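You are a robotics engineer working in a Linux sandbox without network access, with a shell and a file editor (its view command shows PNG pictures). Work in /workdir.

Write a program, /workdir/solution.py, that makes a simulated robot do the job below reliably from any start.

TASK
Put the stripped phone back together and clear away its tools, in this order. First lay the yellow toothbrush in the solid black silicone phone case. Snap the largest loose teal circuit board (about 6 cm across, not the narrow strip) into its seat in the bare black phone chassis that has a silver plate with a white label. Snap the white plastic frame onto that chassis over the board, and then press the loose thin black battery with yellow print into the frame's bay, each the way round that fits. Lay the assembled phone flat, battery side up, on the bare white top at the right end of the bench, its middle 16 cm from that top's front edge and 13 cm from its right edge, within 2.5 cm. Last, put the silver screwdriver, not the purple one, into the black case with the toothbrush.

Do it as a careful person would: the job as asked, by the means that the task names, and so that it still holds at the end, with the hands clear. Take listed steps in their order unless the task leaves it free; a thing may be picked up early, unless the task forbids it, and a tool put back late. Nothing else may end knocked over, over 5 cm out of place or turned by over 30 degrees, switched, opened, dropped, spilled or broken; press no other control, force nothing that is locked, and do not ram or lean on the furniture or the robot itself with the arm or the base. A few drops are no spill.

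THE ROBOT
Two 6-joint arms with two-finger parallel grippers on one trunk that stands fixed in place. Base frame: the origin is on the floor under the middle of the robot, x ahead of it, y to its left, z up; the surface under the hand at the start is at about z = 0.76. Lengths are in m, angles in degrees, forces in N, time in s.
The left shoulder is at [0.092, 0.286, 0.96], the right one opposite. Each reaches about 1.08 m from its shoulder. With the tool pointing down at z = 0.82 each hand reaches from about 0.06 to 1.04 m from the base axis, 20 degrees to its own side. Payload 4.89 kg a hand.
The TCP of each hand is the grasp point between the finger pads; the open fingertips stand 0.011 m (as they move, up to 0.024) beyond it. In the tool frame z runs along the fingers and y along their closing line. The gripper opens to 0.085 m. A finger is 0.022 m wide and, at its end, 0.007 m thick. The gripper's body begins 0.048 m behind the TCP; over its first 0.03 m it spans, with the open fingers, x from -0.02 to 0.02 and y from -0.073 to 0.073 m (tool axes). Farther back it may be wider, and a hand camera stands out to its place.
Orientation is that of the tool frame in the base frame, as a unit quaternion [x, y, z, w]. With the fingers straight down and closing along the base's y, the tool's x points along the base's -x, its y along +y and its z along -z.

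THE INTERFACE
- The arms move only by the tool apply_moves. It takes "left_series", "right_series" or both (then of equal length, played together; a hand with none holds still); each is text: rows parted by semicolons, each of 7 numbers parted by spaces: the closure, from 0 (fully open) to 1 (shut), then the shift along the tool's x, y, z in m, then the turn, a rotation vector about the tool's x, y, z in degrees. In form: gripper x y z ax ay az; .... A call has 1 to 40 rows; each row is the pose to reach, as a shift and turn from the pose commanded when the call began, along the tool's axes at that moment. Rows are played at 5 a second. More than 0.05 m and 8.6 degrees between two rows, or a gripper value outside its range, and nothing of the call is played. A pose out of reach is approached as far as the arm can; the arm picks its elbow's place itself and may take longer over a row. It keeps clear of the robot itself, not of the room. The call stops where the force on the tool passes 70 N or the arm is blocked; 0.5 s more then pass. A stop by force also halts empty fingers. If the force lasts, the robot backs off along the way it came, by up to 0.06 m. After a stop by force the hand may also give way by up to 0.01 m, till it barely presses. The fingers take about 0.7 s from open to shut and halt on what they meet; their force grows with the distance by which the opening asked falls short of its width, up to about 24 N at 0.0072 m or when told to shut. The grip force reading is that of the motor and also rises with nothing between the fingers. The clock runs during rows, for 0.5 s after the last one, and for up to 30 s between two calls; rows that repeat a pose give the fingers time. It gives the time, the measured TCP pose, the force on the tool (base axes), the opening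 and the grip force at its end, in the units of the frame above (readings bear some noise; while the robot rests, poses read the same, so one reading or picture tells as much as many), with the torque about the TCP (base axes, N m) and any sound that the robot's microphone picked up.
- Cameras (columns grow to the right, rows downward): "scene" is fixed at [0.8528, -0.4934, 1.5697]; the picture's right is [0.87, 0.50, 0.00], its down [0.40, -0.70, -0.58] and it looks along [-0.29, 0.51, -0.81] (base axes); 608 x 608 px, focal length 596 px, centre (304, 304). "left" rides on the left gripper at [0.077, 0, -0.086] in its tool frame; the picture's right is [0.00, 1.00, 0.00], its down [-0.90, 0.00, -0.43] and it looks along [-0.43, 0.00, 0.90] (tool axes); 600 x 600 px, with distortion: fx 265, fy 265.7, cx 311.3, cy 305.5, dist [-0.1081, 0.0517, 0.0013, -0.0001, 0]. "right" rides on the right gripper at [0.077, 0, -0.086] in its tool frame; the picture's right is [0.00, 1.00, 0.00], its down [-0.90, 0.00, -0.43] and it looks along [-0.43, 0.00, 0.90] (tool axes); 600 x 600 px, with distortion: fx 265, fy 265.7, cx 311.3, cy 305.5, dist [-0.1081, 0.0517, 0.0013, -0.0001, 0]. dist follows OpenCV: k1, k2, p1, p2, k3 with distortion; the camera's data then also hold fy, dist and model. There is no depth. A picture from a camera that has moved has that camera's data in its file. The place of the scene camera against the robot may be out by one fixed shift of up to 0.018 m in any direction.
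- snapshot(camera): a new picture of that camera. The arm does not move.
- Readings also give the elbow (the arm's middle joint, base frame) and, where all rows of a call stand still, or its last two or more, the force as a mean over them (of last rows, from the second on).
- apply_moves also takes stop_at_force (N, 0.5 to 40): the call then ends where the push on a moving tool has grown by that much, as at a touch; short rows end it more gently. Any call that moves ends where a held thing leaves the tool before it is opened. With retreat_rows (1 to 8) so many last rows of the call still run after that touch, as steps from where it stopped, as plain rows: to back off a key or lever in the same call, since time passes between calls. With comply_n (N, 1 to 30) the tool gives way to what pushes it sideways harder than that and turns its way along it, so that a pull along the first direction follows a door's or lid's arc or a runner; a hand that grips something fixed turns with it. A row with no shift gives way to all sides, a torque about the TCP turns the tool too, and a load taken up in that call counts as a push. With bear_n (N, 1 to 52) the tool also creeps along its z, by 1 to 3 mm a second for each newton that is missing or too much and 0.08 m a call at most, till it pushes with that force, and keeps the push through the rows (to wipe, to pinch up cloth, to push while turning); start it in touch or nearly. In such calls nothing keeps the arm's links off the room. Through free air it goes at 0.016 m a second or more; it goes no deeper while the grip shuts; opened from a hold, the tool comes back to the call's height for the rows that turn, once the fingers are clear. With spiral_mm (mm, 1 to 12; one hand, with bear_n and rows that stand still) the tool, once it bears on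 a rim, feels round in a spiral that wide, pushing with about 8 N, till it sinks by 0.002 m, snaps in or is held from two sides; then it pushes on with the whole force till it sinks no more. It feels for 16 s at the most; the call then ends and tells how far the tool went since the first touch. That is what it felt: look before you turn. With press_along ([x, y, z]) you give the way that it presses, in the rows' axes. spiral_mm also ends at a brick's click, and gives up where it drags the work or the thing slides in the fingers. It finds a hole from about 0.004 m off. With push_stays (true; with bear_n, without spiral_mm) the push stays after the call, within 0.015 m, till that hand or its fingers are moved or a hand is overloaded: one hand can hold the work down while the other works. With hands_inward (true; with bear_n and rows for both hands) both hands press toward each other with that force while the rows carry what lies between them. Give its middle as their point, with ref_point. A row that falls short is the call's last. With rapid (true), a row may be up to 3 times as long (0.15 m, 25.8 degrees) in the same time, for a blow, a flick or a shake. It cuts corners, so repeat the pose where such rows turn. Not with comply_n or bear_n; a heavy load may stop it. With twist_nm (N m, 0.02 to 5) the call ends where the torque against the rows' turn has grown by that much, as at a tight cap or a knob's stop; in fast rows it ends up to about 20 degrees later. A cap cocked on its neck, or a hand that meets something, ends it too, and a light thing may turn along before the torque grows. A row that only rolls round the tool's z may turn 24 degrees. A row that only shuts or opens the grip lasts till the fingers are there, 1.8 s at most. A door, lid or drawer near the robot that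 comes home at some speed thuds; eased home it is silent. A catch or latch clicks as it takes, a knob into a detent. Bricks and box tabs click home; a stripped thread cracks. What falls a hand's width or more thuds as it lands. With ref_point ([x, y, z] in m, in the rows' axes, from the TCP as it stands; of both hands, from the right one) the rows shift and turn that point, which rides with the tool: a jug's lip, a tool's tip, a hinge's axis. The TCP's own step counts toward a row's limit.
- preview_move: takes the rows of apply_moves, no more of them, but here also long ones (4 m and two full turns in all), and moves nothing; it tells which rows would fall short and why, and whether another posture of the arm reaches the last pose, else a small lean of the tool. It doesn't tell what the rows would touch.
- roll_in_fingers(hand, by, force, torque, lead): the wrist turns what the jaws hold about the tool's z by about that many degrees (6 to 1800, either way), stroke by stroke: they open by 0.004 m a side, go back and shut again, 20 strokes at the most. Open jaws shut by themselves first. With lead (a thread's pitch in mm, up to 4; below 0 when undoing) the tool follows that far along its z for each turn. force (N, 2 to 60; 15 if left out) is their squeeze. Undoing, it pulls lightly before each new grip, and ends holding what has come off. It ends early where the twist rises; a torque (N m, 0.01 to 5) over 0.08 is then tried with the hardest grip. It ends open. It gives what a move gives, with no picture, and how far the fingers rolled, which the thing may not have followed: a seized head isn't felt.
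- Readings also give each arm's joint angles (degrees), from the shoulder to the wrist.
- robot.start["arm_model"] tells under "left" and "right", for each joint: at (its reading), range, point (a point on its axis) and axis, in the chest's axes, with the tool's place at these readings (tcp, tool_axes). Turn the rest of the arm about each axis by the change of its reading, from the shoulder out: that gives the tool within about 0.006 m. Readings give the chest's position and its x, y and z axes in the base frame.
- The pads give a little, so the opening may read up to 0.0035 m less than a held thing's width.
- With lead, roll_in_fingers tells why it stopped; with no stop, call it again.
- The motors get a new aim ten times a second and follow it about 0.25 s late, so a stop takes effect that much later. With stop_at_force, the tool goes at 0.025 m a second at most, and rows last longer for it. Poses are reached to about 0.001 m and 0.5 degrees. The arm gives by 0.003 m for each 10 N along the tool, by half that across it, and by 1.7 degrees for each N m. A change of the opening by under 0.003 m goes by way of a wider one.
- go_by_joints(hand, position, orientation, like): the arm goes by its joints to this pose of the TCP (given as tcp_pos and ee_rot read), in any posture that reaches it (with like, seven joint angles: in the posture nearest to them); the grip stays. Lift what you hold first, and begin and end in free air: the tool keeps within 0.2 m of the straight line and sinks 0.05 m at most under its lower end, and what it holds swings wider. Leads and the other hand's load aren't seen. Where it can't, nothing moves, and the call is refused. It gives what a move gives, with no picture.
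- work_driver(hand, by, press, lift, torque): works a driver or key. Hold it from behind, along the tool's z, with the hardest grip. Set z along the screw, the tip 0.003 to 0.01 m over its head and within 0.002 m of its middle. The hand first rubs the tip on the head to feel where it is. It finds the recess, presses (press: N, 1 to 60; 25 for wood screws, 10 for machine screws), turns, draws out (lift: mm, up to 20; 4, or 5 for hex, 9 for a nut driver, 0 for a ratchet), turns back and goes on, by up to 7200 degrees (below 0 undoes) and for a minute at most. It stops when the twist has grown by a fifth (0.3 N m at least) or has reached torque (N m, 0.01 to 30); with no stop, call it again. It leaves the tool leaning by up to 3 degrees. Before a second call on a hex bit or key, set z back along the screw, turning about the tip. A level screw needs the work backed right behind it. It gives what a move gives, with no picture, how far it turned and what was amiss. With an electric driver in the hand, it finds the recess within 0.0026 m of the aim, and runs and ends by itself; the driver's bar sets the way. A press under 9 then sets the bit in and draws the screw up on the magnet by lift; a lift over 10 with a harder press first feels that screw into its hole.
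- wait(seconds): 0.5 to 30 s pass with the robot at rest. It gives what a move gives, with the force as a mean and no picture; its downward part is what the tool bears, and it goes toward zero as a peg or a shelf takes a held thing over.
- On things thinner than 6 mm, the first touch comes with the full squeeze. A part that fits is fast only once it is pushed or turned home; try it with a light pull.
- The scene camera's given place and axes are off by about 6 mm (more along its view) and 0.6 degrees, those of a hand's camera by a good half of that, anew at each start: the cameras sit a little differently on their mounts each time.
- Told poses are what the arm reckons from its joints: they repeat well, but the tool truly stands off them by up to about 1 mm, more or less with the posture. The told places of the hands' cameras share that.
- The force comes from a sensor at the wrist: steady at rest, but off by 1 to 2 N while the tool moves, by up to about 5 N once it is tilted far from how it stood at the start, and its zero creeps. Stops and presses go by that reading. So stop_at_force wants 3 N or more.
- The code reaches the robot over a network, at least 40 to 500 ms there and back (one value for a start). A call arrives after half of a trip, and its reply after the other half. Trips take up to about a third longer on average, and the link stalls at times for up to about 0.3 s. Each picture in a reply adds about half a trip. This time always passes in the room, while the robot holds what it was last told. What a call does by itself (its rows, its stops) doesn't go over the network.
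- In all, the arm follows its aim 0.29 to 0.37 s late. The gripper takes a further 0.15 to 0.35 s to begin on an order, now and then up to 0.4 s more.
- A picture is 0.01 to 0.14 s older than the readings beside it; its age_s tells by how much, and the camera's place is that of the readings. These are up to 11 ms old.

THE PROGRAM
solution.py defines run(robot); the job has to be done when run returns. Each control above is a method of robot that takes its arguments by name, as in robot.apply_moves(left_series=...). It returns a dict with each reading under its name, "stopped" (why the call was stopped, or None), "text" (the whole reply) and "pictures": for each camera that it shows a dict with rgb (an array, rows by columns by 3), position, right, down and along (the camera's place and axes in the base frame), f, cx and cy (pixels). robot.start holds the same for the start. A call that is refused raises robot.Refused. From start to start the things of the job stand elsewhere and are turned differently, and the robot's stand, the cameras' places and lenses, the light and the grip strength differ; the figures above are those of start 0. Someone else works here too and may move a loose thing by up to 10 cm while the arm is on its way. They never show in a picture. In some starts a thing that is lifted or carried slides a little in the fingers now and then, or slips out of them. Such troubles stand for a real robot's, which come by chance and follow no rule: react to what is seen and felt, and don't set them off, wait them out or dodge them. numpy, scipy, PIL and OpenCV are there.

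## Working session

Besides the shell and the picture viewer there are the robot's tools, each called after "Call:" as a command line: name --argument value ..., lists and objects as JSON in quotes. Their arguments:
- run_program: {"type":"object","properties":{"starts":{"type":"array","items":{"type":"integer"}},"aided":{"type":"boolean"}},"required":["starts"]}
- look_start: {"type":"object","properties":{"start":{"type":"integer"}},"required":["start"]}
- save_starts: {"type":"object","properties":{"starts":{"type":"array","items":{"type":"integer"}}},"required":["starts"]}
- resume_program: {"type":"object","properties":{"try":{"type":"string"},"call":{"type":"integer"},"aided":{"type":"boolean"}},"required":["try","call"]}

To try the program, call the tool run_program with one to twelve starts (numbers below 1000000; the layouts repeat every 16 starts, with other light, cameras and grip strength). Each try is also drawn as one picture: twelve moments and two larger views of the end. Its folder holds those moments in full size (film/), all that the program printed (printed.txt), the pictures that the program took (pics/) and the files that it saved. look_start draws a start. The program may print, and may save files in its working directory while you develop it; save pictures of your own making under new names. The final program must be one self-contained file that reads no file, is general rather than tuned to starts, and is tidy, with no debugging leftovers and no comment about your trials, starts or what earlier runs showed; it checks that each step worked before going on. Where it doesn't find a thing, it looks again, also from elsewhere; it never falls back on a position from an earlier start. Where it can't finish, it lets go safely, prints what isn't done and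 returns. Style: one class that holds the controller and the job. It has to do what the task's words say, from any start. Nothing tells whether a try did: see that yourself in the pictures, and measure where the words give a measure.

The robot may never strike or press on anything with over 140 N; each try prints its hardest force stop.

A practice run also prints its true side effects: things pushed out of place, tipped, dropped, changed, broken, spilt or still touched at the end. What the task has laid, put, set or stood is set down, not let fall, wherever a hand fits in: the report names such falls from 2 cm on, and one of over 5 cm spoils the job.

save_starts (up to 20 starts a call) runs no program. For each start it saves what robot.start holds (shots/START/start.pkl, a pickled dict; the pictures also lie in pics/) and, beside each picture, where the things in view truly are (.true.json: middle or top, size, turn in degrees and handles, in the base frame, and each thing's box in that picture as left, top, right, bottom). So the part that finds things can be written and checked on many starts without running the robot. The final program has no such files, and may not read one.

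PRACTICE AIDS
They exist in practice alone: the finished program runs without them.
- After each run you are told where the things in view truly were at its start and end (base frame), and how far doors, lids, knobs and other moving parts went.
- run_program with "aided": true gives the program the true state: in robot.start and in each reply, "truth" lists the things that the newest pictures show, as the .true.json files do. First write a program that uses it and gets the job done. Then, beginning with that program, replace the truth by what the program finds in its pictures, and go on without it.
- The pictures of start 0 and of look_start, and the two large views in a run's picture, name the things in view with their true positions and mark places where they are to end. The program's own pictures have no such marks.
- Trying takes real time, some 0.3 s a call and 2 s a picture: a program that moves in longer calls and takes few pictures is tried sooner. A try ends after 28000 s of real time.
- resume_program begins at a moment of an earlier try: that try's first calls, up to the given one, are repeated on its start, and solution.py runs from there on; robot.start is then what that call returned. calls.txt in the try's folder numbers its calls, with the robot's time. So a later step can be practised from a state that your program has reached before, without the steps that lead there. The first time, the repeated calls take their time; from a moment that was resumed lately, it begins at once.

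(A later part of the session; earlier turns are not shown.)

Call:
run_program --starts '[103,104,105,106,107,108,109,110,111,112,113,114]' --aided true

```text
start 103: the program ran to its end; ended at 440 s after 230 calls; force stops 0; side effects: none; picture: runs/021_start103/film.png
truly, at the start (base frame, m): toothbrush middle [0.635, 0.188, 0.768], turned 167.0 degrees; black silicone case top [0.857, -0.036, 0.764], turned 140.0 degrees; phone chassis middle [0.848, 0.182, 0.763], turned -91.0 degrees; white side top top [0.76, -0.185, 0.76], turned -90.0 degrees; silver screwdriver middle [0.797, 0.006, 0.765], turned -63.0 degrees; white phone frame middle [0.7, 0.29, 0.764], turned -90.0 degrees; large phone battery middle [0.782, 0.471, 0.783], turned -94.0 degrees; opened smartphone middle [0.793, 0.468, 0.782], turned -94.0 degrees; white tablet middle [0.79, 0.475, 0.773], turned -95.0 degrees; black tablet middle [0.803, 0.465, 0.764], turned -93.0 degrees; spray button middle [0.909, -0.197, 0.963], slid to -0.0 (shut 0.0, open 0.005); phone battery middle [0.89, 0.29, 0.762], turned -90.0 degrees; main circuit board middle [0.741, 0.131, 0.761], turned -91.0 degrees; white spray head middle [0.909, -0.197, 0.857], turned -90.0 degrees; small charging plug middle [0.777, -0.034, 0.763], turned 123.0 degrees; charging port board middle [0.809, 0.083, 0.761], turned -112.0 degrees
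truly, at the end (base frame, m): toothbrush middle [0.884, -0.028, 0.776], turned -130.0 degrees; black silicone case top [0.858, -0.036, 0.764], turned 140.0 degrees; phone chassis middle [0.768, -0.189, 0.763], turned -90.0 degrees; white side top top [0.76, -0.185, 0.76], turned -90.0 degrees; silver screwdriver middle [0.842, -0.034, 0.769], turned -48.0 degrees; large phone battery middle [0.782, 0.471, 0.783], turned -94.0 degrees; white tablet middle [0.79, 0.475, 0.773], turned -95.0 degrees; opened smartphone middle [0.793, 0.468, 0.782], turned -94.0 degrees; steel screw tray middle [0.675, 0.72, 0.766], turned -86.0 degrees; black tablet middle [0.803, 0.465, 0.764], turned -93.0 degrees
truly, parts that move: spray button slides from 0 (shut) to 5 (open) mm: -0 at the start, -0 to -0 on the way, -0 at the end; silver screwdriver swivel cap turns from 0 (shut) to 360 (open) degrees: -0 at the start, -2.4 to 7 on the way, -0 at the end; phone star key slides from 0 (shut) to 1 (open) mm: -0 at the start, -0 to -0 on the way, -0 at the end; phone seven key slides from 0 (shut) to 1 (open) mm: -0 at the start, -0 to -0 on the way, -0 at the end; phone four key slides from 0 (shut) to 1 (open) mm: -0 at the start, -0 to -0 on the way, -0 at the end; phone one key slides from 0 (shut) to 1 (open) mm: -0 at the start, -0 to -0 on the way, -0 at the end; side power key slides from 0 (shut) to 0 (open) mm: -0 at the start, -0 to -0 on the way, -0 at the end; phone call key slides from 0 (shut) to 1 (open) mm: -0 at the start, -0 to -0 on the way, -0 at the end

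start 104: the program ran to its end; ended at 583 s after 253 calls; force stops 0; side effects: none; picture: runs/021_start104/film.png
truly, at the start (base frame, m): toothbrush middle [0.593, 0.029, 0.768], turned -133.0 degrees; black silicone case top [0.857, -0.086, 0.764], turned 140.0 degrees; phone chassis middle [0.863, 0.11, 0.763], turned -91.0 degrees; white side top top [0.76, -0.235, 0.76], turned -90.0 degrees; silver screwdriver middle [0.797, -0.044, 0.765], turned -63.0 degrees; white phone frame middle [0.7, 0.24, 0.764], turned -90.0 degrees; spray button middle [0.909, -0.247, 0.963], slid to -0.0 (shut 0.0, open 0.005); small charging plug middle [0.777, -0.084, 0.763], turned 123.0 degrees; white spray head middle [0.909, -0.247, 0.857], turned -90.0 degrees; main circuit board middle [0.741, 0.081, 0.761], turned -91.0 degrees; large phone battery middle [0.782, 0.421, 0.783], turned -94.0 degrees; opened smartphone middle [0.793, 0.418, 0.782], turned -94.0 degrees; white tablet middle [0.79, 0.425, 0.773], turned -95.0 degrees; black tablet middle [0.803, 0.415, 0.764], turned -93.0 degrees; clear spray bottle middle [0.909, -0.247, 0.85], turned -90.0 degrees; phone battery middle [0.89, 0.24, 0.762], turned -90.0 degrees
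truly, at the end (base frame, m): toothbrush middle [0.884, -0.078, 0.776], turned -130.0 degrees; black silicone case top [0.858, -0.087, 0.764], turned 141.0 degrees; phone chassis middle [0.767, -0.238, 0.763], turned -90.0 degrees; white side top top [0.76, -0.235, 0.76], turned -90.0 degrees; silver screwdriver middle [0.845, -0.082, 0.769], turned -46.0 degrees; large phone battery middle [0.782, 0.421, 0.783], turned -94.0 degrees; white tablet middle [0.79, 0.425, 0.773], turned -95.0 degrees; opened smartphone middle [0.793, 0.418, 0.782], turned -94.0 degrees; black tablet middle [0.803, 0.415, 0.764], turned -93.0 degrees
truly, parts that move: spray button slides from 0 (shut) to 5 (open) mm: -0 at the start, -0 to -0 on the way, -0 at the end; silver screwdriver swivel cap turns from 0 (shut) to 360 (open) degrees: -0 at the start, -0.3 to 5.4 on the way, -0.3 at the end; home key flex turns from 0 (shut) to 80 (open) degrees: 0 at the start, 0 to 0 on the way, 0 at the end; phone star key slides from 0 (shut) to 1 (open) mm: -0 at the start, -0 to -0 on the way, -0 at the end; home key flex turns from 0 (shut) to 80 (open) degrees: 0 at the start, 0 to 0 on the way, 0 at the end; side power key slides from 0 (shut) to 0 (open) mm: -0 at the start, -0 to -0 on the way, -0 at the end; phone call key slides from 0 (shut) to 1 (open) mm: -0 at the start, -0 to -0 on the way, -0 at the end; phone one key slides from 0 (shut) to 1 (open) mm: -0 at the start, -0 to -0 on the way, -0 at the end
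The battery was lost.
The battery was lost.

start 105: the program ran to its end; ended at 496 s after 227 calls; force stops 0; side effects: none; picture: runs/021_start105/film.png
truly, at the start (base frame, m): toothbrush middle [0.584, -0.005, 0.768], turned 9.0 degrees; black silicone case top [0.857, -0.086, 0.764], turned 140.0 degrees; phone chassis middle [0.624, 0.134, 0.763], turned -91.0 degrees; white side top top [0.76, -0.235, 0.76], turned -90.0 degrees; silver screwdriver middle [0.797, -0.044, 0.765], turned -63.0 degrees; white phone frame middle [0.7, 0.24, 0.764], turned -90.0 degrees; large phone battery middle [0.782, 0.421, 0.783], turned -94.0 degrees; spray button middle [0.909, -0.247, 0.963], slid to -0.0 (shut 0.0, open 0.005); opened smartphone middle [0.793, 0.418, 0.782], turned -94.0 degrees; white tablet middle [0.79, 0.425, 0.773], turned -95.0 degrees; white spray head middle [0.909, -0.247, 0.857], turned -90.0 degrees; black tablet middle [0.803, 0.415, 0.764], turned -93.0 degrees; small charging plug middle [0.777, -0.084, 0.763], turned 123.0 degrees; clear spray bottle middle [0.909, -0.247, 0.85], turned -90.0 degrees; main circuit board middle [0.741, 0.081, 0.761], turned -91.0 degrees; phone battery middle [0.89, 0.24, 0.762], turned -90.0 degrees
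truly, at the end (base frame, m): toothbrush middle [0.852, -0.112, 0.775], turned 51.0 degrees; black silicone case top [0.857, -0.086, 0.764], turned 140.0 degrees; phone chassis middle [0.768, -0.238, 0.763], turned -90.0 degrees; white side top top [0.76, -0.235, 0.76], turned -90.0 degrees; silver screwdriver middle [0.842, -0.084, 0.769], turned -45.0 degrees; steel screw tray middle [0.675, 0.67, 0.766], turned -86.0 degrees; large phone battery middle [0.782, 0.421, 0.783], turned -94.0 degrees; white tablet middle [0.79, 0.425, 0.773], turned -95.0 degrees; opened smartphone middle [0.793, 0.418, 0.782], turned -94.0 degrees; purple screwdriver middle [0.545, 0.776, 0.765], turned -86.0 degrees; black tablet middle [0.803, 0.415, 0.764], turned -93.0 degrees; purple screwdriver swivel cap middle [0.597, 0.783, 0.767], turned to 0.1 degrees (shut 0.0, open 360.0)
truly, parts that move: spray button slides from 0 (shut) to 5 (open) mm: -0 at the start, -0 to -0 on the way, -0 at the end; phone star key slides from 0 (shut) to 1 (open) mm: -0 at the start, -0 to -0 on the way, -0 at the end; silver screwdriver swivel cap turns from 0 (shut) to 360 (open) degrees: -0 at the start, -6.7 to -0 on the way, -6.7 at the end; phone seven key slides from 0 (shut) to 1 (open) mm: -0 at the start, -0 to -0 on the way, -0 at the end; phone four key slides from 0 (shut) to 1 (open) mm: -0 at the start, -0 to -0 on the way, -0 at the end; phone one key slides from 0 (shut) to 1 (open) mm: -0 at the start, -0 to -0 on the way, -0 at the end; home key flex turns from 0 (shut) to 80 (open) degrees: 0 at the start, 0 to 0 on the way, 0 at the end; side power key slides from 0 (shut) to 0 (open) mm: -0 at the start, -0 to -0 on the way, -0 at the end
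The phone was lost.

start 106: the program ran to its end; ended at 469 s after 219 calls; force stops 0; side effects: none; picture: runs/021_start106/film.png
truly, at the start (base frame, m): toothbrush middle [0.578, 0.121, 0.768], turned -109.0 degrees; black silicone case top [0.857, -0.136, 0.764], turned 140.0 degrees; phone chassis middle [0.778, 0.104, 0.763], turned -91.0 degrees; white side top top [0.76, -0.285, 0.76], turned -90.0 degrees; silver screwdriver middle [0.797, -0.094, 0.765], turned -63.0 degrees; white phone frame middle [0.7, 0.19, 0.764], turned -90.0 degrees; large phone battery middle [0.782, 0.371, 0.783], turned -94.0 degrees; opened smartphone middle [0.793, 0.368, 0.782], turned -94.0 degrees; white tablet middle [0.79, 0.375, 0.773], turned -95.0 degrees; black tablet middle [0.803, 0.365, 0.764], turned -93.0 degrees; phone battery middle [0.89, 0.19, 0.762], turned -90.0 degrees; main circuit board middle [0.741, 0.031, 0.761], turned -91.0 degrees; sensor flex strip middle [0.975, 0.173, 0.762], turned -66.0 degrees; charging port board middle [0.809, -0.017, 0.761], turned -112.0 degrees; sensor flex strip middle [0.983, 0.158, 0.762], turned to 0.0 degrees (shut 0.0, open 80.0); yellowed clear case middle [0.985, 0.103, 0.765], turned -8.0 degrees
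truly, at the end (base frame, m): toothbrush middle [0.883, -0.127, 0.777], turned -130.0 degrees; black silicone case top [0.859, -0.136, 0.764], turned 141.0 degrees; phone chassis middle [0.767, -0.288, 0.763], turned -90.0 degrees; white side top top [0.76, -0.285, 0.76], turned -90.0 degrees; silver screwdriver middle [0.845, -0.131, 0.769], turned -46.0 degrees; steel screw tray middle [0.675, 0.62, 0.766], turned -86.0 degrees; large phone battery middle [0.782, 0.371, 0.783], turned -94.0 degrees; white tablet middle [0.79, 0.375, 0.773], turned -95.0 degrees; opened smartphone middle [0.793, 0.368, 0.782], turned -94.0 degrees; black tablet middle [0.803, 0.365, 0.764], turned -93.0 degrees
truly, parts that move: sensor flex strip turns from 0 (shut) to 80 (open) degrees: 0 at the start, 0 to 0 on the way, 0 at the end; spray button slides from 0 (shut) to 5 (open) mm: -0 at the start, -0 to -0 on the way, -0 at the end; silver screwdriver swivel cap turns from 0 (shut) to 360 (open) degrees: -0 at the start, -2.8 to 1 on the way, -2.8 at the end; phone star key slides from 0 (shut) to 1 (open) mm: -0 at the start, -0 to -0 on the way, -0 at the end; phone seven key slides from 0 (shut) to 1 (open) mm: -0 at the start, -0 to -0 on the way, -0 at the end; phone four key slides from 0 (shut) to 1 (open) mm: -0 at the start, -0 to -0 on the way, -0 at the end; phone one key slides from 0 (shut) to 1 (open) mm: -0 at the start, -0 to -0 on the way, -0 at the end; home key flex turns from 0 (shut) to 80 (open) degrees: 0 at the start, 0 to 0 on the way, 0 at the end

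start 107: the program ran to its end; ended at 492 s after 213 calls; force stops 0; side effects: none; picture: runs/021_start107/film.png
truly, at the start (base frame, m): toothbrush middle [0.486, -0.015, 0.768], turned -168.0 degrees; black silicone case top [0.757, -0.086, 0.764], turned 140.0 degrees; phone chassis middle [0.763, 0.11, 0.763], turned -91.0 degrees; white side top top [0.66, -0.235, 0.76], turned -90.0 degrees; silver screwdriver middle [0.697, -0.044, 0.765], turned -63.0 degrees; spray button middle [0.809, -0.247, 0.963], slid to -0.0 (shut 0.0, open 0.005); white spray head middle [0.809, -0.247, 0.857], turned -90.0 degrees; clear spray bottle middle [0.809, -0.247, 0.85], turned -90.0 degrees; small charging plug middle [0.677, -0.084, 0.763], turned 123.0 degrees; white phone frame middle [0.6, 0.24, 0.764], turned -90.0 degrees; black silicone case middle [0.757, -0.086, 0.768], turned 140.0 degrees; phone star key middle [0.846, -0.176, 0.772], slid to -0.0 (shut 0.0, open 0.001); phone seven key middle [0.852, -0.169, 0.772], slid to -0.0 (shut 0.0, open 0.001); phone zero key middle [0.857, -0.186, 0.772], slid to -0.0 (shut 0.0, open 0.001); phone four key middle [0.858, -0.162, 0.772], slid to -0.0 (shut 0.0, open 0.001); phone eight key middle [0.863, -0.179, 0.772], slid to -0.0 (shut 0.0, open 0.001)
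truly, at the end (base frame, m): toothbrush middle [0.784, -0.078, 0.776], turned -132.0 degrees; black silicone case top [0.759, -0.086, 0.764], turned 139.0 degrees; phone chassis middle [0.668, -0.237, 0.763], turned -90.0 degrees; white side top top [0.66, -0.235, 0.76], turned -90.0 degrees; silver screwdriver middle [0.746, -0.08, 0.769], turned -47.0 degrees; large phone battery middle [0.682, 0.421, 0.783], turned -94.0 degrees; white tablet middle [0.69, 0.425, 0.773], turned -95.0 degrees; opened smartphone middle [0.693, 0.418, 0.782], turned -94.0 degrees; black tablet middle [0.703, 0.415, 0.764], turned -93.0 degrees; phone battery middle [0.647, -0.235, 0.766], turned -91.0 degrees; white phone frame middle [0.668, -0.237, 0.765], turned -90.0 degrees
truly, parts that move: spray button slides from 0 (shut) to 5 (open) mm: -0 at the start, -0 to -0 on the way, -0 at the end; phone star key slides from 0 (shut) to 1 (open) mm: -0 at the start, -0 to -0 on the way, -0 at the end; phone seven key slides from 0 (shut) to 1 (open) mm: -0 at the start, -0 to -0 on the way, -0 at the end; phone zero key slides from 0 (shut) to 1 (open) mm: -0 at the start, -0 to -0 on the way, -0 at the end; phone four key slides from 0 (shut) to 1 (open) mm: -0 at the start, -0 to -0 on the way, -0 at the end; phone eight key slides from 0 (shut) to 1 (open) mm: -0 at the start, -0 to -0 on the way, -0 at the end; silver screwdriver swivel cap turns from 0 (shut) to 360 (open) degrees: -0 at the start, -4 to -0 on the way, -1.8 at the end; phone one key slides from 0 (shut) to 1 (open) mm: -0 at the start, -0 to -0 on the way, -0 at the end
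The battery was lost.

start 108: the program ran to its end; ended at 425 s after 210 calls; force stops 0; side effects: none; picture: runs/021_start108/film.png
truly, at the start (base frame, m): toothbrush middle [0.671, -0.046, 0.768], turned -102.0 degrees; black silicone case top [0.857, -0.086, 0.764], turned 140.0 degrees; phone chassis middle [0.767, 0.151, 0.763], turned -91.0 degrees; white side top top [0.76, -0.235, 0.76], turned -90.0 degrees; silver screwdriver middle [0.797, -0.044, 0.765], turned -63.0 degrees; white spray head middle [0.909, -0.247, 0.857], turned -90.0 degrees; small charging plug middle [0.777, -0.084, 0.763], turned 123.0 degrees; white phone frame middle [0.7, 0.24, 0.764], turned -90.0 degrees; clear spray bottle middle [0.909, -0.247, 0.85], turned -90.0 degrees; black silicone case middle [0.857, -0.086, 0.768], turned 140.0 degrees; main circuit board middle [0.741, 0.081, 0.761], turned -91.0 degrees; silver screwdriver swivel cap middle [0.847, -0.013, 0.766], turned to -0.0 degrees (shut 0.0, open 360.0); charging port board middle [0.809, 0.033, 0.761], turned -112.0 degrees; large phone battery middle [0.782, 0.421, 0.783], turned -94.0 degrees; phone star key middle [0.946, -0.176, 0.772], slid to -0.0 (shut 0.0, open 0.001)
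truly, at the end (base frame, m): toothbrush middle [0.888, -0.075, 0.775], turned -121.0 degrees; black silicone case top [0.862, -0.082, 0.764], turned 144.0 degrees; phone chassis middle [0.767, -0.24, 0.763], turned -90.0 degrees; white side top top [0.76, -0.235, 0.76], turned -90.0 degrees; silver screwdriver middle [0.846, -0.08, 0.769], turned -44.0 degrees; large phone battery middle [0.782, 0.421, 0.783], turned -94.0 degrees; white tablet middle [0.79, 0.425, 0.773], turned -95.0 degrees; opened smartphone middle [0.793, 0.418, 0.782], turned -94.0 degrees; black tablet middle [0.803, 0.415, 0.764], turned -93.0 degrees
truly, parts that move: silver screwdriver swivel cap turns from 0 (shut) to 360 (open) degrees: -0 at the start, -0 to 3.5 on the way, 0 at the end; phone star key slides from 0 (shut) to 1 (open) mm: -0 at the start, -0 to -0 on the way, -0 at the end; spray button slides from 0 (shut) to 5 (open) mm: -0 at the start, -0 to -0 on the way, -0 at the end; home key flex turns from 0 (shut) to 80 (open) degrees: 0 at the start, 0 to 0 on the way, 0 at the end; phone seven key slides from 0 (shut) to 1 (open) mm: -0 at the start, -0 to -0 on the way, -0 at the end; phone four key slides from 0 (shut) to 1 (open) mm: -0 at the start, -0 to -0 on the way, -0 at the end; home key flex turns from 0 (shut) to 80 (open) degrees: 0 at the start, 0 to 0 on the way, 0 at the end; side power key slides from 0 (shut) to 0 (open) mm: -0 at the start, -0 to -0 on the way, -0 at the end

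start 109: the program ran to its end; ended at 514 s after 213 calls; force stops 0; side effects: none; picture: runs/021_start109/film.png
truly, at the start (base frame, m): toothbrush middle [0.579, 0.107, 0.768], turned 89.0 degrees; black silicone case top [0.757, -0.036, 0.764], turned 140.0 degrees; phone chassis middle [0.756, 0.205, 0.763], turned -91.0 degrees; white side top top [0.66, -0.185, 0.76], turned -90.0 degrees; silver screwdriver middle [0.697, 0.006, 0.765], turned -63.0 degrees; spray button middle [0.809, -0.197, 0.963], slid to -0.0 (shut 0.0, open 0.005); white spray head middle [0.809, -0.197, 0.857], turned -90.0 degrees; clear spray bottle middle [0.809, -0.197, 0.85], turned -90.0 degrees; large phone battery middle [0.682, 0.471, 0.783], turned -94.0 degrees; opened smartphone middle [0.693, 0.468, 0.782], turned -94.0 degrees; white tablet middle [0.69, 0.475, 0.773], turned -95.0 degrees; small charging plug middle [0.677, -0.034, 0.763], turned 123.0 degrees; white phone frame middle [0.6, 0.29, 0.764], turned -90.0 degrees; black tablet middle [0.703, 0.465, 0.764], turned -93.0 degrees; black silicone case middle [0.757, -0.036, 0.768], turned 140.0 degrees; silver screwdriver swivel cap middle [0.747, 0.037, 0.766], turned to -0.0 degrees (shut 0.0, open 360.0)
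truly, at the end (base frame, m): toothbrush middle [0.753, -0.062, 0.775], turned 50.0 degrees; black silicone case top [0.758, -0.036, 0.764], turned 140.0 degrees; phone chassis middle [0.667, -0.189, 0.763], turned -90.0 degrees; white side top top [0.66, -0.185, 0.76], turned -90.0 degrees; silver screwdriver middle [0.743, -0.033, 0.769], turned -47.0 degrees; large phone battery middle [0.682, 0.471, 0.783], turned -94.0 degrees; opened smartphone middle [0.693, 0.468, 0.782], turned -94.0 degrees; white tablet middle [0.69, 0.475, 0.773], turned -95.0 degrees; black tablet middle [0.703, 0.465, 0.764], turned -93.0 degrees; steel screw tray middle [0.575, 0.72, 0.766], turned -86.0 degrees; purple screwdriver middle [0.445, 0.826, 0.765], turned -86.0 degrees
truly, parts that move: spray button slides from 0 (shut) to 5 (open) mm: -0 at the start, -0 to -0 on the way, -0 at the end; silver screwdriver swivel cap turns from 0 (shut) to 360 (open) degrees: -0 at the start, -2.4 to -0 on the way, 0 at the end; phone star key slides from 0 (shut) to 1 (open) mm: -0 at the start, -0 to -0 on the way, -0 at the end; phone seven key slides from 0 (shut) to 1 (open) mm: -0 at the start, -0 to -0 on the way, -0 at the end; phone four key slides from 0 (shut) to 1 (open) mm: -0 at the start, -0 to -0 on the way, -0 at the end; phone one key slides from 0 (shut) to 1 (open) mm: -0 at the start, -0 to -0 on the way, -0 at the end; home key flex turns from 0 (shut) to 80 (open) degrees: 0 at the start, 0 to 0 on the way, 0 at the end; side power key slides from 0 (shut) to 0 (open) mm: -0 at the start, -0 to -0 on the way, -0 at the end

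start 110: the program ran to its end; ended at 560 s after 257 calls; force stops 0; side effects: none; picture: runs/021_start110/film.png
truly, at the start (base frame, m): toothbrush middle [0.548, 0.02, 0.768], turned -81.0 degrees; black silicone case top [0.807, -0.086, 0.764], turned 140.0 degrees; phone chassis middle [0.813, 0.11, 0.763], turned -91.0 degrees; white side top top [0.71, -0.235, 0.76], turned -90.0 degrees; silver screwdriver middle [0.747, -0.044, 0.765], turned -63.0 degrees; white phone frame middle [0.65, 0.24, 0.764], turned -90.0 degrees; large phone battery middle [0.732, 0.421, 0.783], turned -94.0 degrees; opened smartphone middle [0.743, 0.418, 0.782], turned -94.0 degrees; white tablet middle [0.74, 0.425, 0.773], turned -95.0 degrees; black tablet middle [0.753, 0.415, 0.764], turned -93.0 degrees; spray button middle [0.859, -0.247, 0.963], slid to -0.0 (shut 0.0, open 0.005); main circuit board middle [0.691, 0.081, 0.761], turned -91.0 degrees; white spray head middle [0.859, -0.247, 0.857], turned -90.0 degrees; small charging plug middle [0.727, -0.084, 0.763], turned 123.0 degrees; phone battery middle [0.84, 0.24, 0.762], turned -90.0 degrees; clear spray bottle middle [0.859, -0.247, 0.85], turned -90.0 degrees
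truly, at the end (base frame, m): toothbrush middle [0.808, -0.115, 0.772], turned 51.0 degrees; black silicone case top [0.808, -0.086, 0.764], turned 140.0 degrees; phone chassis middle [0.719, -0.239, 0.763], turned -90.0 degrees; white side top top [0.71, -0.235, 0.76], turned -90.0 degrees; silver screwdriver middle [0.794, -0.082, 0.768], turned 148.0 degrees; large phone battery middle [0.732, 0.421, 0.783], turned -94.0 degrees; white tablet middle [0.74, 0.425, 0.773], turned -95.0 degrees; opened smartphone middle [0.743, 0.418, 0.782], turned -94.0 degrees; black tablet middle [0.753, 0.415, 0.764], turned -93.0 degrees
truly, parts that move: spray button slides from 0 (shut) to 5 (open) mm: -0 at the start, -0 to -0 on the way, -0 at the end; silver screwdriver swivel cap turns from 0 (shut) to 360 (open) degrees: -0 at the start, -0 to 38.2 on the way, 35.9 at the end; home key flex turns from 0 (shut) to 80 (open) degrees: 0 at the start, 0 to 0 on the way, 0 at the end; phone star key slides from 0 (shut) to 1 (open) mm: -0 at the start, -0 to -0 on the way, -0 at the end; phone seven key slides from 0 (shut) to 1 (open) mm: -0 at the start, -0 to -0 on the way, -0 at the end; phone four key slides from 0 (shut) to 1 (open) mm: -0 at the start, -0 to -0 on the way, -0 at the end; home key flex turns from 0 (shut) to 80 (open) degrees: 0 at the start, 0 to 0 on the way, 0 at the end; side power key slides from 0 (shut) to 0 (open) mm: -0 at the start, -0 to -0 on the way, -0 at the end
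The toothbrush has tipped in the fingers.

start 111: the program ran to its end; ended at 407 s after 218 calls; force stops 0; side effects: none; picture: runs/021_start111/film.png
truly, at the start (base frame, m): toothbrush middle [0.54, 0.108, 0.768], turned 14.0 degrees; black silicone case top [0.807, -0.136, 0.764], turned 140.0 degrees; phone chassis middle [0.813, 0.06, 0.763], turned -91.0 degrees; white side top top [0.71, -0.285, 0.76], turned -90.0 degrees; silver screwdriver middle [0.747, -0.094, 0.765], turned -63.0 degrees; white phone frame middle [0.65, 0.19, 0.764], turned -90.0 degrees; large phone battery middle [0.732, 0.371, 0.783], turned -94.0 degrees; opened smartphone middle [0.743, 0.368, 0.782], turned -94.0 degrees; white tablet middle [0.74, 0.375, 0.773], turned -95.0 degrees; spray button middle [0.859, -0.297, 0.963], slid to -0.0 (shut 0.0, open 0.005); black tablet middle [0.753, 0.365, 0.764], turned -93.0 degrees; white spray head middle [0.859, -0.297, 0.857], turned -90.0 degrees; small charging plug middle [0.727, -0.134, 0.763], turned 123.0 degrees; main circuit board middle [0.691, 0.031, 0.761], turned -91.0 degrees; clear spray bottle middle [0.859, -0.297, 0.85], turned -90.0 degrees; phone battery middle [0.84, 0.19, 0.762], turned -90.0 degrees
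truly, at the end (base frame, m): toothbrush middle [0.803, -0.163, 0.775], turned 50.0 degrees; black silicone case top [0.808, -0.136, 0.764], turned 140.0 degrees; phone chassis middle [0.719, -0.289, 0.763], turned -90.0 degrees; silver screwdriver middle [0.794, -0.132, 0.768], turned -47.0 degrees; black tablet middle [0.753, 0.365, 0.764], turned -93.0 degrees; phone battery middle [0.697, -0.287, 0.766], turned -90.0 degrees; white phone frame middle [0.719, -0.289, 0.765], turned -90.0 degrees
truly, parts that move: spray button slides from 0 (shut) to 5 (open) mm: -0 at the start, -0 to -0 on the way, -0 at the end; purple screwdriver swivel cap turns from 0 (shut) to 360 (open) degrees: 0.1 at the start, 0.1 to 0.1 on the way, 0.1 at the end; silver screwdriver swivel cap turns from 0 (shut) to 360 (open) degrees: -0 at the start, -0 to 2.4 on the way, -0 at the end; phone call key slides from 0 (shut) to 1 (open) mm: -0 at the start, -0 to -0 on the way, -0 at the end; phone ok key slides from 0 (shut) to 1 (open) mm: -0 at the start, -0 to -0 on the way, -0 at the end; side power key slides from 0 (shut) to 0 (open) mm: -0 at the start, -0 to -0 on the way, -0 at the end; phone star key slides from 0 (shut) to 1 (open) mm: -0 at the start, -0 to -0 on the way, -0 at the end; phone seven key slides from 0 (shut) to 1 (open) mm: -0 at the start, -0 to -0 on the way, -0 at the end

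start 112: the program ran to its end; ended at 495 s after 211 calls; force stops 0; side effects: none; picture: runs/021_start112/film.png
truly, at the start (base frame, m): toothbrush middle [0.577, 0.11, 0.768], turned 57.0 degrees; black silicone case top [0.757, -0.036, 0.764], turned 140.0 degrees; phone chassis middle [0.763, 0.16, 0.763], turned -91.0 degrees; white side top top [0.66, -0.185, 0.76], turned -90.0 degrees; silver screwdriver middle [0.697, 0.006, 0.765], turned -63.0 degrees; spray button middle [0.809, -0.197, 0.963], slid to -0.0 (shut 0.0, open 0.005); large phone battery middle [0.682, 0.471, 0.783], turned -94.0 degrees; white phone frame middle [0.6, 0.29, 0.764], turned -90.0 degrees; opened smartphone middle [0.693, 0.468, 0.782], turned -94.0 degrees; white spray head middle [0.809, -0.197, 0.857], turned -90.0 degrees; white tablet middle [0.69, 0.475, 0.773], turned -95.0 degrees; black tablet middle [0.703, 0.465, 0.764], turned -93.0 degrees; clear spray bottle middle [0.809, -0.197, 0.85], turned -90.0 degrees; phone battery middle [0.79, 0.29, 0.762], turned -90.0 degrees; small charging plug middle [0.677, -0.034, 0.763], turned 123.0 degrees; main circuit board middle [0.641, 0.131, 0.761], turned -91.0 degrees
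truly, at the end (base frame, m): toothbrush middle [0.753, -0.063, 0.775], turned 50.0 degrees; black silicone case top [0.757, -0.036, 0.764], turned 141.0 degrees; phone chassis middle [0.667, -0.189, 0.763], turned -90.0 degrees; white side top top [0.66, -0.185, 0.76], turned -90.0 degrees; silver screwdriver middle [0.744, -0.031, 0.769], turned -47.0 degrees; large phone battery middle [0.682, 0.471, 0.783], turned -94.0 degrees; opened smartphone middle [0.693, 0.468, 0.782], turned -94.0 degrees; white tablet middle [0.69, 0.475, 0.773], turned -95.0 degrees; black tablet middle [0.703, 0.465, 0.764], turned -93.0 degrees; steel screw tray middle [0.575, 0.72, 0.766], turned -86.0 degrees
truly, parts that move: spray button slides from 0 (shut) to 5 (open) mm: -0 at the start, -0 to -0 on the way, -0 at the end; silver screwdriver swivel cap turns from 0 (shut) to 360 (open) degrees: -0 at the start, -0 to 1.5 on the way, 0 at the end; phone star key slides from 0 (shut) to 1 (open) mm: -0 at the start, -0 to -0 on the way, -0 at the end; phone seven key slides from 0 (shut) to 1 (open) mm: -0 at the start, -0 to -0 on the way, -0 at the end; phone four key slides from 0 (shut) to 1 (open) mm: -0 at the start, -0 to -0 on the way, -0 at the end; phone one key slides from 0 (shut) to 1 (open) mm: -0 at the start, -0 to -0 on the way, -0 at the end; side power key slides from 0 (shut) to 0 (open) mm: -0 at the start, -0 to -0 on the way, -0 at the end; phone zero key slides from 0 (shut) to 1 (open) mm: -0 at the start, -0 to -0 on the way, -0 at the end

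start 113: the program ran to its end; ended at 549 s after 239 calls; force stops 0; side effects: none; picture: runs/021_start113/film.png
truly, at the start (base frame, m): toothbrush middle [0.466, 0.069, 0.768], turned 30.0 degrees; black silicone case top [0.757, -0.086, 0.764], turned 140.0 degrees; phone chassis middle [0.75, 0.165, 0.763], turned -91.0 degrees; white side top top [0.66, -0.235, 0.76], turned -90.0 degrees; silver screwdriver middle [0.697, -0.044, 0.765], turned -63.0 degrees; spray button middle [0.809, -0.247, 0.963], slid to -0.0 (shut 0.0, open 0.005); white spray head middle [0.809, -0.247, 0.857], turned -90.0 degrees; white phone frame middle [0.6, 0.24, 0.764], turned -90.0 degrees; clear spray bottle middle [0.809, -0.247, 0.85], turned -90.0 degrees; main circuit board middle [0.641, 0.081, 0.761], turned -91.0 degrees; small charging plug middle [0.677, -0.084, 0.763], turned 123.0 degrees; large phone battery middle [0.682, 0.421, 0.783], turned -94.0 degrees; opened smartphone middle [0.693, 0.418, 0.782], turned -94.0 degrees; black silicone case middle [0.757, -0.086, 0.768], turned 140.0 degrees; white tablet middle [0.69, 0.425, 0.773], turned -95.0 degrees; charging port board middle [0.709, 0.033, 0.761], turned -112.0 degrees
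truly, at the end (base frame, m): toothbrush middle [0.755, -0.114, 0.775], turned 48.0 degrees; black silicone case top [0.76, -0.086, 0.764], turned 139.0 degrees; phone chassis middle [0.667, -0.24, 0.763], turned -90.0 degrees; white side top top [0.66, -0.235, 0.76], turned -90.0 degrees; silver screwdriver middle [0.747, -0.084, 0.769], turned -50.0 degrees; large phone battery middle [0.682, 0.421, 0.783], turned -94.0 degrees; white tablet middle [0.69, 0.425, 0.773], turned -95.0 degrees; opened smartphone middle [0.693, 0.418, 0.782], turned -94.0 degrees; black tablet middle [0.703, 0.415, 0.764], turned -93.0 degrees; phone battery middle [0.646, -0.238, 0.766], turned -90.0 degrees; white phone frame middle [0.667, -0.24, 0.765], turned -90.0 degrees
truly, parts that move: spray button slides from 0 (shut) to 5 (open) mm: -0 at the start, -0 to -0 on the way, -0 at the end; phone star key slides from 0 (shut) to 1 (open) mm: -0 at the start, -0 to -0 on the way, -0 at the end; silver screwdriver swivel cap turns from 0 (shut) to 360 (open) degrees: -0 at the start, -1 to 0.1 on the way, 0.1 at the end; home key flex turns from 0 (shut) to 80 (open) degrees: 0 at the start, 0 to 0 on the way, 0 at the end; phone seven key slides from 0 (shut) to 1 (open) mm: -0 at the start, -0 to -0 on the way, -0 at the end; phone four key slides from 0 (shut) to 1 (open) mm: -0 at the start, -0 to -0 on the way, -0 at the end; home key flex turns from 0 (shut) to 80 (open) degrees: 0 at the start, 0 to 0 on the way, 0 at the end; side power key slides from 0 (shut) to 0 (open) mm: -0 at the start, -0 to -0 on the way, -0 at the end
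The phone was lost.

start 114: the program ran to its end; ended at 494 s after 230 calls; force stops 0; side effects: none; picture: runs/021_start114/film.png
truly, at the start (base frame, m): toothbrush middle [0.521, 0.047, 0.768], turned -135.0 degrees; black silicone case top [0.807, -0.086, 0.764], turned 141.0 degrees; phone chassis middle [0.797, 0.149, 0.763], turned -91.0 degrees; white side top top [0.71, -0.235, 0.76], turned -90.0 degrees; silver screwdriver middle [0.747, -0.044, 0.765], turned -63.0 degrees; white phone frame middle [0.65, 0.24, 0.764], turned -90.0 degrees; large phone battery middle [0.732, 0.421, 0.783], turned -93.0 degrees; opened smartphone middle [0.743, 0.419, 0.782], turned -93.0 degrees; white tablet middle [0.739, 0.426, 0.773], turned -95.0 degrees; black tablet middle [0.752, 0.416, 0.764], turned -93.0 degrees; spray button middle [0.859, -0.247, 0.963], slid to -0.0 (shut 0.0, open 0.005); white spray head middle [0.859, -0.247, 0.857], turned -90.0 degrees; phone battery middle [0.84, 0.24, 0.762], turned -90.0 degrees; main circuit board middle [0.691, 0.082, 0.761], turned -91.0 degrees; small charging plug middle [0.727, -0.084, 0.763], turned 123.0 degrees; clear spray bottle middle [0.859, -0.247, 0.85], turned -90.0 degrees
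truly, at the end (base frame, m): toothbrush middle [0.832, -0.077, 0.776], turned -129.0 degrees; black silicone case top [0.807, -0.085, 0.764], turned 141.0 degrees; phone chassis middle [0.718, -0.239, 0.763], turned -90.0 degrees; white side top top [0.71, -0.235, 0.76], turned -90.0 degrees; silver screwdriver middle [0.793, -0.082, 0.769], turned -46.0 degrees; large phone battery middle [0.732, 0.421, 0.783], turned -93.0 degrees; steel screw tray middle [0.625, 0.67, 0.766], turned -86.0 degrees; white tablet middle [0.739, 0.426, 0.773], turned -95.0 degrees; opened smartphone middle [0.743, 0.419, 0.782], turned -93.0 degrees; black tablet middle [0.752, 0.416, 0.764], turned -93.0 degrees; purple screwdriver middle [0.494, 0.776, 0.765], turned -86.0 degrees; purple screwdriver swivel cap middle [0.547, 0.783, 0.767], turned to 0.1 degrees (shut 0.0, open 360.0)
truly, parts that move: spray button slides from 0 (shut) to 5 (open) mm: -0 at the start, -0 to -0 on the way, -0 at the end; silver screwdriver swivel cap turns from 0 (shut) to 360 (open) degrees: -0 at the start, -2.9 to 0.5 on the way, -2.9 at the end; phone star key slides from 0 (shut) to 1 (open) mm: -0 at the start, -0 to -0 on the way, -0 at the end; phone seven key slides from 0 (shut) to 1 (open) mm: -0 at the start, -0 to -0 on the way, -0 at the end; phone four key slides from 0 (shut) to 1 (open) mm: -0 at the start, -0 to -0 on the way, -0 at the end; phone one key slides from 0 (shut) to 1 (open) mm: -0 at the start, -0 to -0 on the way, -0 at the end; side power key slides from 0 (shut) to 0 (open) mm: -0 at the start, -0 to -0 on the way, -0 at the end; phone call key slides from 0 (shut) to 1 (open) mm: -0 at the start, -0 to -0 on the way, -0 at the end
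```

```bash
cd /workdir; cat dev/ends.py; for r in runs/021_start*; do echo "$(basename $r): $(grep -E '^(PICK|The |Stopped|calib)' $r/dev.txt | sed -E 's/PICK (...)[a-z]* True/\1+/; s/PICK (...)[a-z]* False/\1-/; s/calib (.).* ([0-9.]+)$/\1\2/; s/The ([a-z]+) (.*)/[\1 \2]/' | tr '\n' ' ') | sd $(grep 'LOCATED screwdriver' $r/dev.txt | awk '{printf "%s ", $NF}') | empty $(grep -cE '^ sight [a-z ]+ $' $r/dev.txt) pics $(grep -c '^  P' $r/dev.txt)"; done
```

```text
"""ends.py runs/NNN_start* : for each run the picture of the phone at its place and the last picture of the case"""
import sys, glob, json, os, numpy as np, cv2
tiles=[]
for r in sys.argv[1:]:
    P=sorted(p for p in glob.glob(r+'/pics/*.png') if 'scene' not in p)
    pos=[json.load(open(p[:-3]+'json')) for p in P]
    key=[k for k in pos[-1] if 'pos' in k][0]
    xyz=np.array([np.array(j[key]) for j in pos])
    last=P[-1]
    # the last low picture over the white top: the rightmost of the last third
    n=len(P); idx=[i for i in range(n*2//3,n) if xyz[i,2]<0.96]
    ymin=min(xyz[i,1] for i in idx); i=max(i for i in idx if xyz[i,1]<ymin+0.02)
    row=[]
    for p in (P[i],last):
        im=cv2.imread(p)[60:460,100:520]; im=(255*(im/255.)**0.8).astype(np.uint8)
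        row.append(cv2.putText(im,os.path.basename(r)+' '+os.path.basename(p)[:-4],(4,14),0,0.5,(0,0,255),1))
    tiles.append(np.hstack(row))
if len(tiles)%2: tiles.append(tiles[0]*0)
cv2.imwrite('/workdir/dev/a.png',np.vstack([np.hstack(tiles[i:i+2]) for i in range(0,len(tiles),2)]))
021_start103: r0.077 too+ l0.107 boa+ fra+ bat+ pho+ pho+ scr+  | sd 0.72 0.63  | empty 0 pics 68
021_start104: r0.091 too+ l0.099 boa+ fra+ [battery was lost.] bat- [battery was lost.] bat- bat+ pho+ pho+ scr+  | sd 0.75 0.80  | empty 0 pics 69
021_start105: r0.046 too+ l0.068 boa+ fra+ bat+ [phone was lost.] pho- pho+ scr+  | sd 0.72 0.71  | empty 0 pics 65
021_start106: r0.067 too+ l0.057 boa+ fra+ bat+ pho+ scr+  | sd 0.68 0.80  | empty 0 pics 66
021_start107: r0.095 too+ l0.108 boa+ fra+ bat+ [battery was lost.] pho+ scr+  | sd 0.69 0.74  | empty 0 pics 63
021_start108: r0.144 too+ l0.107 boa+ fra+ bat+ pho+ scr+  | sd 0.78 0.62  | empty 0 pics 62
021_start109: r0.112 too+ l0.1 boa+ fra+ bat+ pho+ scr+  | sd 0.60 0.66  | empty 0 pics 62
021_start110: r0.069 too+ [toothbrush has tipped in the fingers.] too+ l0.097 boa+ fra+ bat+ pho+ pho+ scr+  | sd 0.79 0.68  | empty 0 pics 73
021_start111: r0.086 too+ l0.066 boa+ fra+ bat+ pho+ scr+  | sd 0.70 0.79  | empty 0 pics 66
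021_start112: r0.099 too+ l0.077 boa+ fra+ bat+ pho+ scr+  | sd 0.66 0.75  | empty 0 pics 62
021_start113: r0.057 too- too+ l0.125 boa+ fra+ bat+ [phone was lost.] pho- pho+ scr+  | sd 0.73 0.67  | empty 0 pics 67
021_start114: r0.077 too+ l0.098 boa+ fra+ bat+ pho+ pho+ scr+  | sd 0.76 0.68  | empty 0 pics 67
```

```bash
cd /workdir && grep -n -B14 -A24 "The battery was lost" runs/021_start107/dev.txt | cut -c1-190; echo ------; grep -n -B14 -A6 "PICK toothbrush False" runs/021_start113/dev.txt | cut -c1-190
```

```text
241-   c134 292 l 788.3 239.7 tip 42.1 yaw -0.0 gap -0.7 -0.1 0.7 0.1 w 85.2 Fz 0.2 g 0.0
242-   c135 294 l 788.3 239.8 tip 33.2 yaw -0.0 gap -0.6 -0.0 0.5 0.0 w 56.4 Fz 0.2 g 0.0
243-   c136 297 l 788.8 239.8 tip 7.5 yaw -0.0 gap -0.2 -0.0 0.4 0.1 w 56.4 Fz 0.7 g 0.0 6.0
244-   c137 301 l 789.1 239.9 tip 0.3 yaw -0.0 gap 0.1 0.1 5.1 0.0 w 56.4 Fz 0.7 g 0.1 3.0 TOUCH
245-   c138 303 l 789.3 240.0 tip 3.2 yaw -0.0 gap 0.2 0.1 -0.1 0.0 w 56.4 Fz -0.2 g 0.1
246-   c139 305 l 789.3 239.9 tip 1.7 yaw -0.0 gap 0.1 -0.0 -0.1 0.0 w 48.9 Fz -0.2 g 11.5
247-   c140 307 l 789.1 239.7 tip 23.6 yaw -0.0 gap -0.1 -0.2 -0.2 0.0 w 48.9 Fz -0.7 g 11.5
248-  P45 c141 check_load
249-TRUE phone battery [0.79, 0.24, 0.762] -90.0 -> [0.79, 0.24, 0.784] -90.0 tilt 0 HELD
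250-     load fit  788.93  240.03 21.86 yaw  -89.70 tilt 0.1 seen 0.80 score 0.76
251-     load fit  789.74  239.92 21.94 yaw  -89.85 tilt 2.0 seen 0.80 score 0.66
252- HOLD battery [ -0.2   0.3 -22.7] yaw -89.7 tilt 0.1 moved [ 0.1  0.4 -0. ]
253-PICK battery True
254-   c142 311 l 742.0 113.0 tip 22.7 yaw -0.6 gap 0.9 1.3 -0.0 0.1 w 42.3 Fz -0.1 g 0.1 stopped in ng left the tool; the commanded pose is now the measured one
255:The battery was lost.
256-   c143 313 l 742.1 112.9 tip 31.0 yaw -0.6 gap 0.1 -0.1 0.5 -0.0 w 45.6 Fz -0.6 g 0.1
257-   c144 315 l 796.1 113.5 tip 30.4 yaw -0.3 gap -0.7 0.6 -0.1 0.0 w 45.6 Fz 0.1 g 0.0
258-   c145 317 l 796.1 113.4 tip 41.3 yaw -0.3 gap -0.5 0.4 -0.1 0.0 w 85.2 Fz 0.3 g 0.0
259-  P46 c146 inspect
260-TRUE phone battery [0.79, 0.24, 0.784] -90.0 -> [0.742, 0.112, 0.766] -92.0 tilt 0 
261- sight battery  740.55  111.71  9.05 yaw  -91.32 tilt 4.2 seen 1.00 score 0.70
262-LOCATED battery  740.55  111.71  9.05 yaw  -91.32 tilt 4.2 seen 1.00 score 0.70
263- follow chassis with frame  763.08  109.81 -0.85 yaw  -90.37 tilt 0.0 seen 0.46 score 0.96
264-   c147 320 l 740.9 112.1 tip 41.7 yaw -0.3 gap 0.0 -0.0 0.3 0.1 w 85.2 Fz -0.2 g 0.0
265-   c148 322 l 741.0 112.2 tip 28.1 yaw -0.3 gap 0.1 0.1 -0.1 0.1 w 0.0 Fz 0.1 g 11.9
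266-   c149 324 l 741.0 112.1 tip 15.7 yaw -0.3 gap 0.1 -0.0 0.5 0.1 w 0.0 Fz 0.3 g 12.1 6.0
267-   c150 328 l 741.1 112.3 tip 8.6 yaw -0.2 gap 0.2 0.2 7.3 0.1 w 0.0 Fz 1.2 g 12.3 3.0 heard: snap TOUCH
268-   c151 330 l 741.2 112.2 tip 8.5 yaw -0.2 gap 0.1 -0.1 3.9 -0.0 w 0.0 Fz 8.4 g 10.2
269-   c152 332 l 741.0 112.1 tip 28.2 yaw -0.2 gap -0.1 -0.2 -0.4 -0.0 w 0.0 Fz 0.0 g 12.0
270-   c153 333 l 777.7 109.6 tip 51.0 yaw -0.3 gap -0.4 -0.1 -0.1 0.1 w 0.0 Fz -0.3 g 12.3
271-   c154 336 l 777.7 109.6 tip 64.5 yaw -0.4 gap -0.3 -0.1 0.1 -0.1 w 85.2 Fz -0.1 g 0.1
272-  P47 c155 inspect
273- sight phone  763.47  109.55 -0.75 yaw  -90.41 tilt 0.0 seen 1.00 score 0.87
274-LOCATED phone  763.47  109.55 -0.75 yaw  -90.41 tilt 0.0 seen 1.00 score 0.87
275-Done: press the battery into its bay
276-   c156 339 l 778.6 109.2 tip 64.7 yaw -0.4 gap 0.1 -0.2 0.3 -0.0 w 85.2 Fz 0.0 g 0.0
277-  P48 c157 inspect
278- sight phone  763.27  109.65 -0.78 yaw  -90.40 tilt 0.1 seen 1.00 score 0.85
279-LOCATED phone  763.27  109.65 -0.78 yaw  -90.40 tilt 0.1 seen 1.00 score 0.85
------
30- sight toothbrush  468.56   69.26 -0.01 yaw  -59.98 tilt 0.0 seen 1.00 score 0.64 |  426.50   45.90  0.00 yaw  120.22 tilt 0.0 seen 0.82 score 0.54
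31-   c24 58 r 503.2 89.1 tip 74.5 yaw 30.0 gap 0.0 -0.2 0.1 0.1 w 85.3 Fz 0.7 g 0.1
32-  P9 c25 inspect
33- sight toothbrush  468.93   69.55  0.15 yaw  -59.92 tilt 1.0 seen 1.00 score 0.67
34-LOCATED toothbrush  468.93   69.55  0.15 yaw  -59.92 tilt 1.0 seen 1.00 score 0.67
35-TRY toothbrush sides
36-   c26 62 r 479.8 76.4 tip 41.9 yaw 30.1 gap -0.4 0.3 0.5 0.0 w 85.3 Fz 0.2 g 0.1
37-   c27 64 r 479.9 76.4 tip 29.0 yaw 30.1 gap -0.2 0.2 0.5 0.0 w 28.1 Fz -0.1 g 0.1
38-   c28 67 r 480.7 75.9 tip 6.8 yaw 30.1 gap 0.5 -0.2 -0.2 0.0 w 28.1 Fz 0.1 g 0.1 6.0
39-   c29 71 r 480.7 76.4 tip 0.3 yaw 30.1 gap 0.4 0.4 5.4 0.0 w 28.1 Fz 0.3 g 0.0 3.0 TOUCH
40-   c30 72 r 480.6 76.3 tip 1.4 yaw 30.1 gap -0.1 -0.1 0.1 -0.0 w 28.1 Fz -0.3 g 0.0
41-   c31 74 r 480.6 76.4 tip 1.1 yaw 30.1 gap -0.1 0.0 0.1 -0.0 w 0.0 Fz -0.4 g 33.2
42-   c32 76 r 480.6 76.4 tip 1.4 yaw 30.1 gap -0.1 0.0 0.1 -0.0 w 28.1 Fz -0.1 g 0.1
43-   c33 78 r 480.5 76.2 tip 29.1 yaw 30.1 gap -0.1 -0.2 -0.3 -0.0 w 28.1 Fz -0.2 g 0.0
44:PICK toothbrush False
45-   c34 82 r 782.6 -55.9 tip 61.2 yaw 50.2 gap -0.2 -0.7 -0.2 -0.2 w 28.1 Fz 0.3 g 0.0
46-   c35 84 r 782.5 -55.7 tip 74.3 yaw 50.2 gap -0.3 -0.3 -0.0 -0.2 w 85.3 Fz 0.2 g 0.0
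47-  P10 c36 inspect
48-TRUE toothbrush [0.466, 0.069, 0.768] 30.0 -> [0.524, 0.032, 0.768] 26.0 tilt 0 
49- sight case  757.13  -86.34  0.73 yaw  140.23 tilt 1.6 seen 1.00 score 0.88
50-LOCATED case  757.13  -86.34  0.73 yaw  140.23 tilt 1.6 seen 1.00 score 0.88
```

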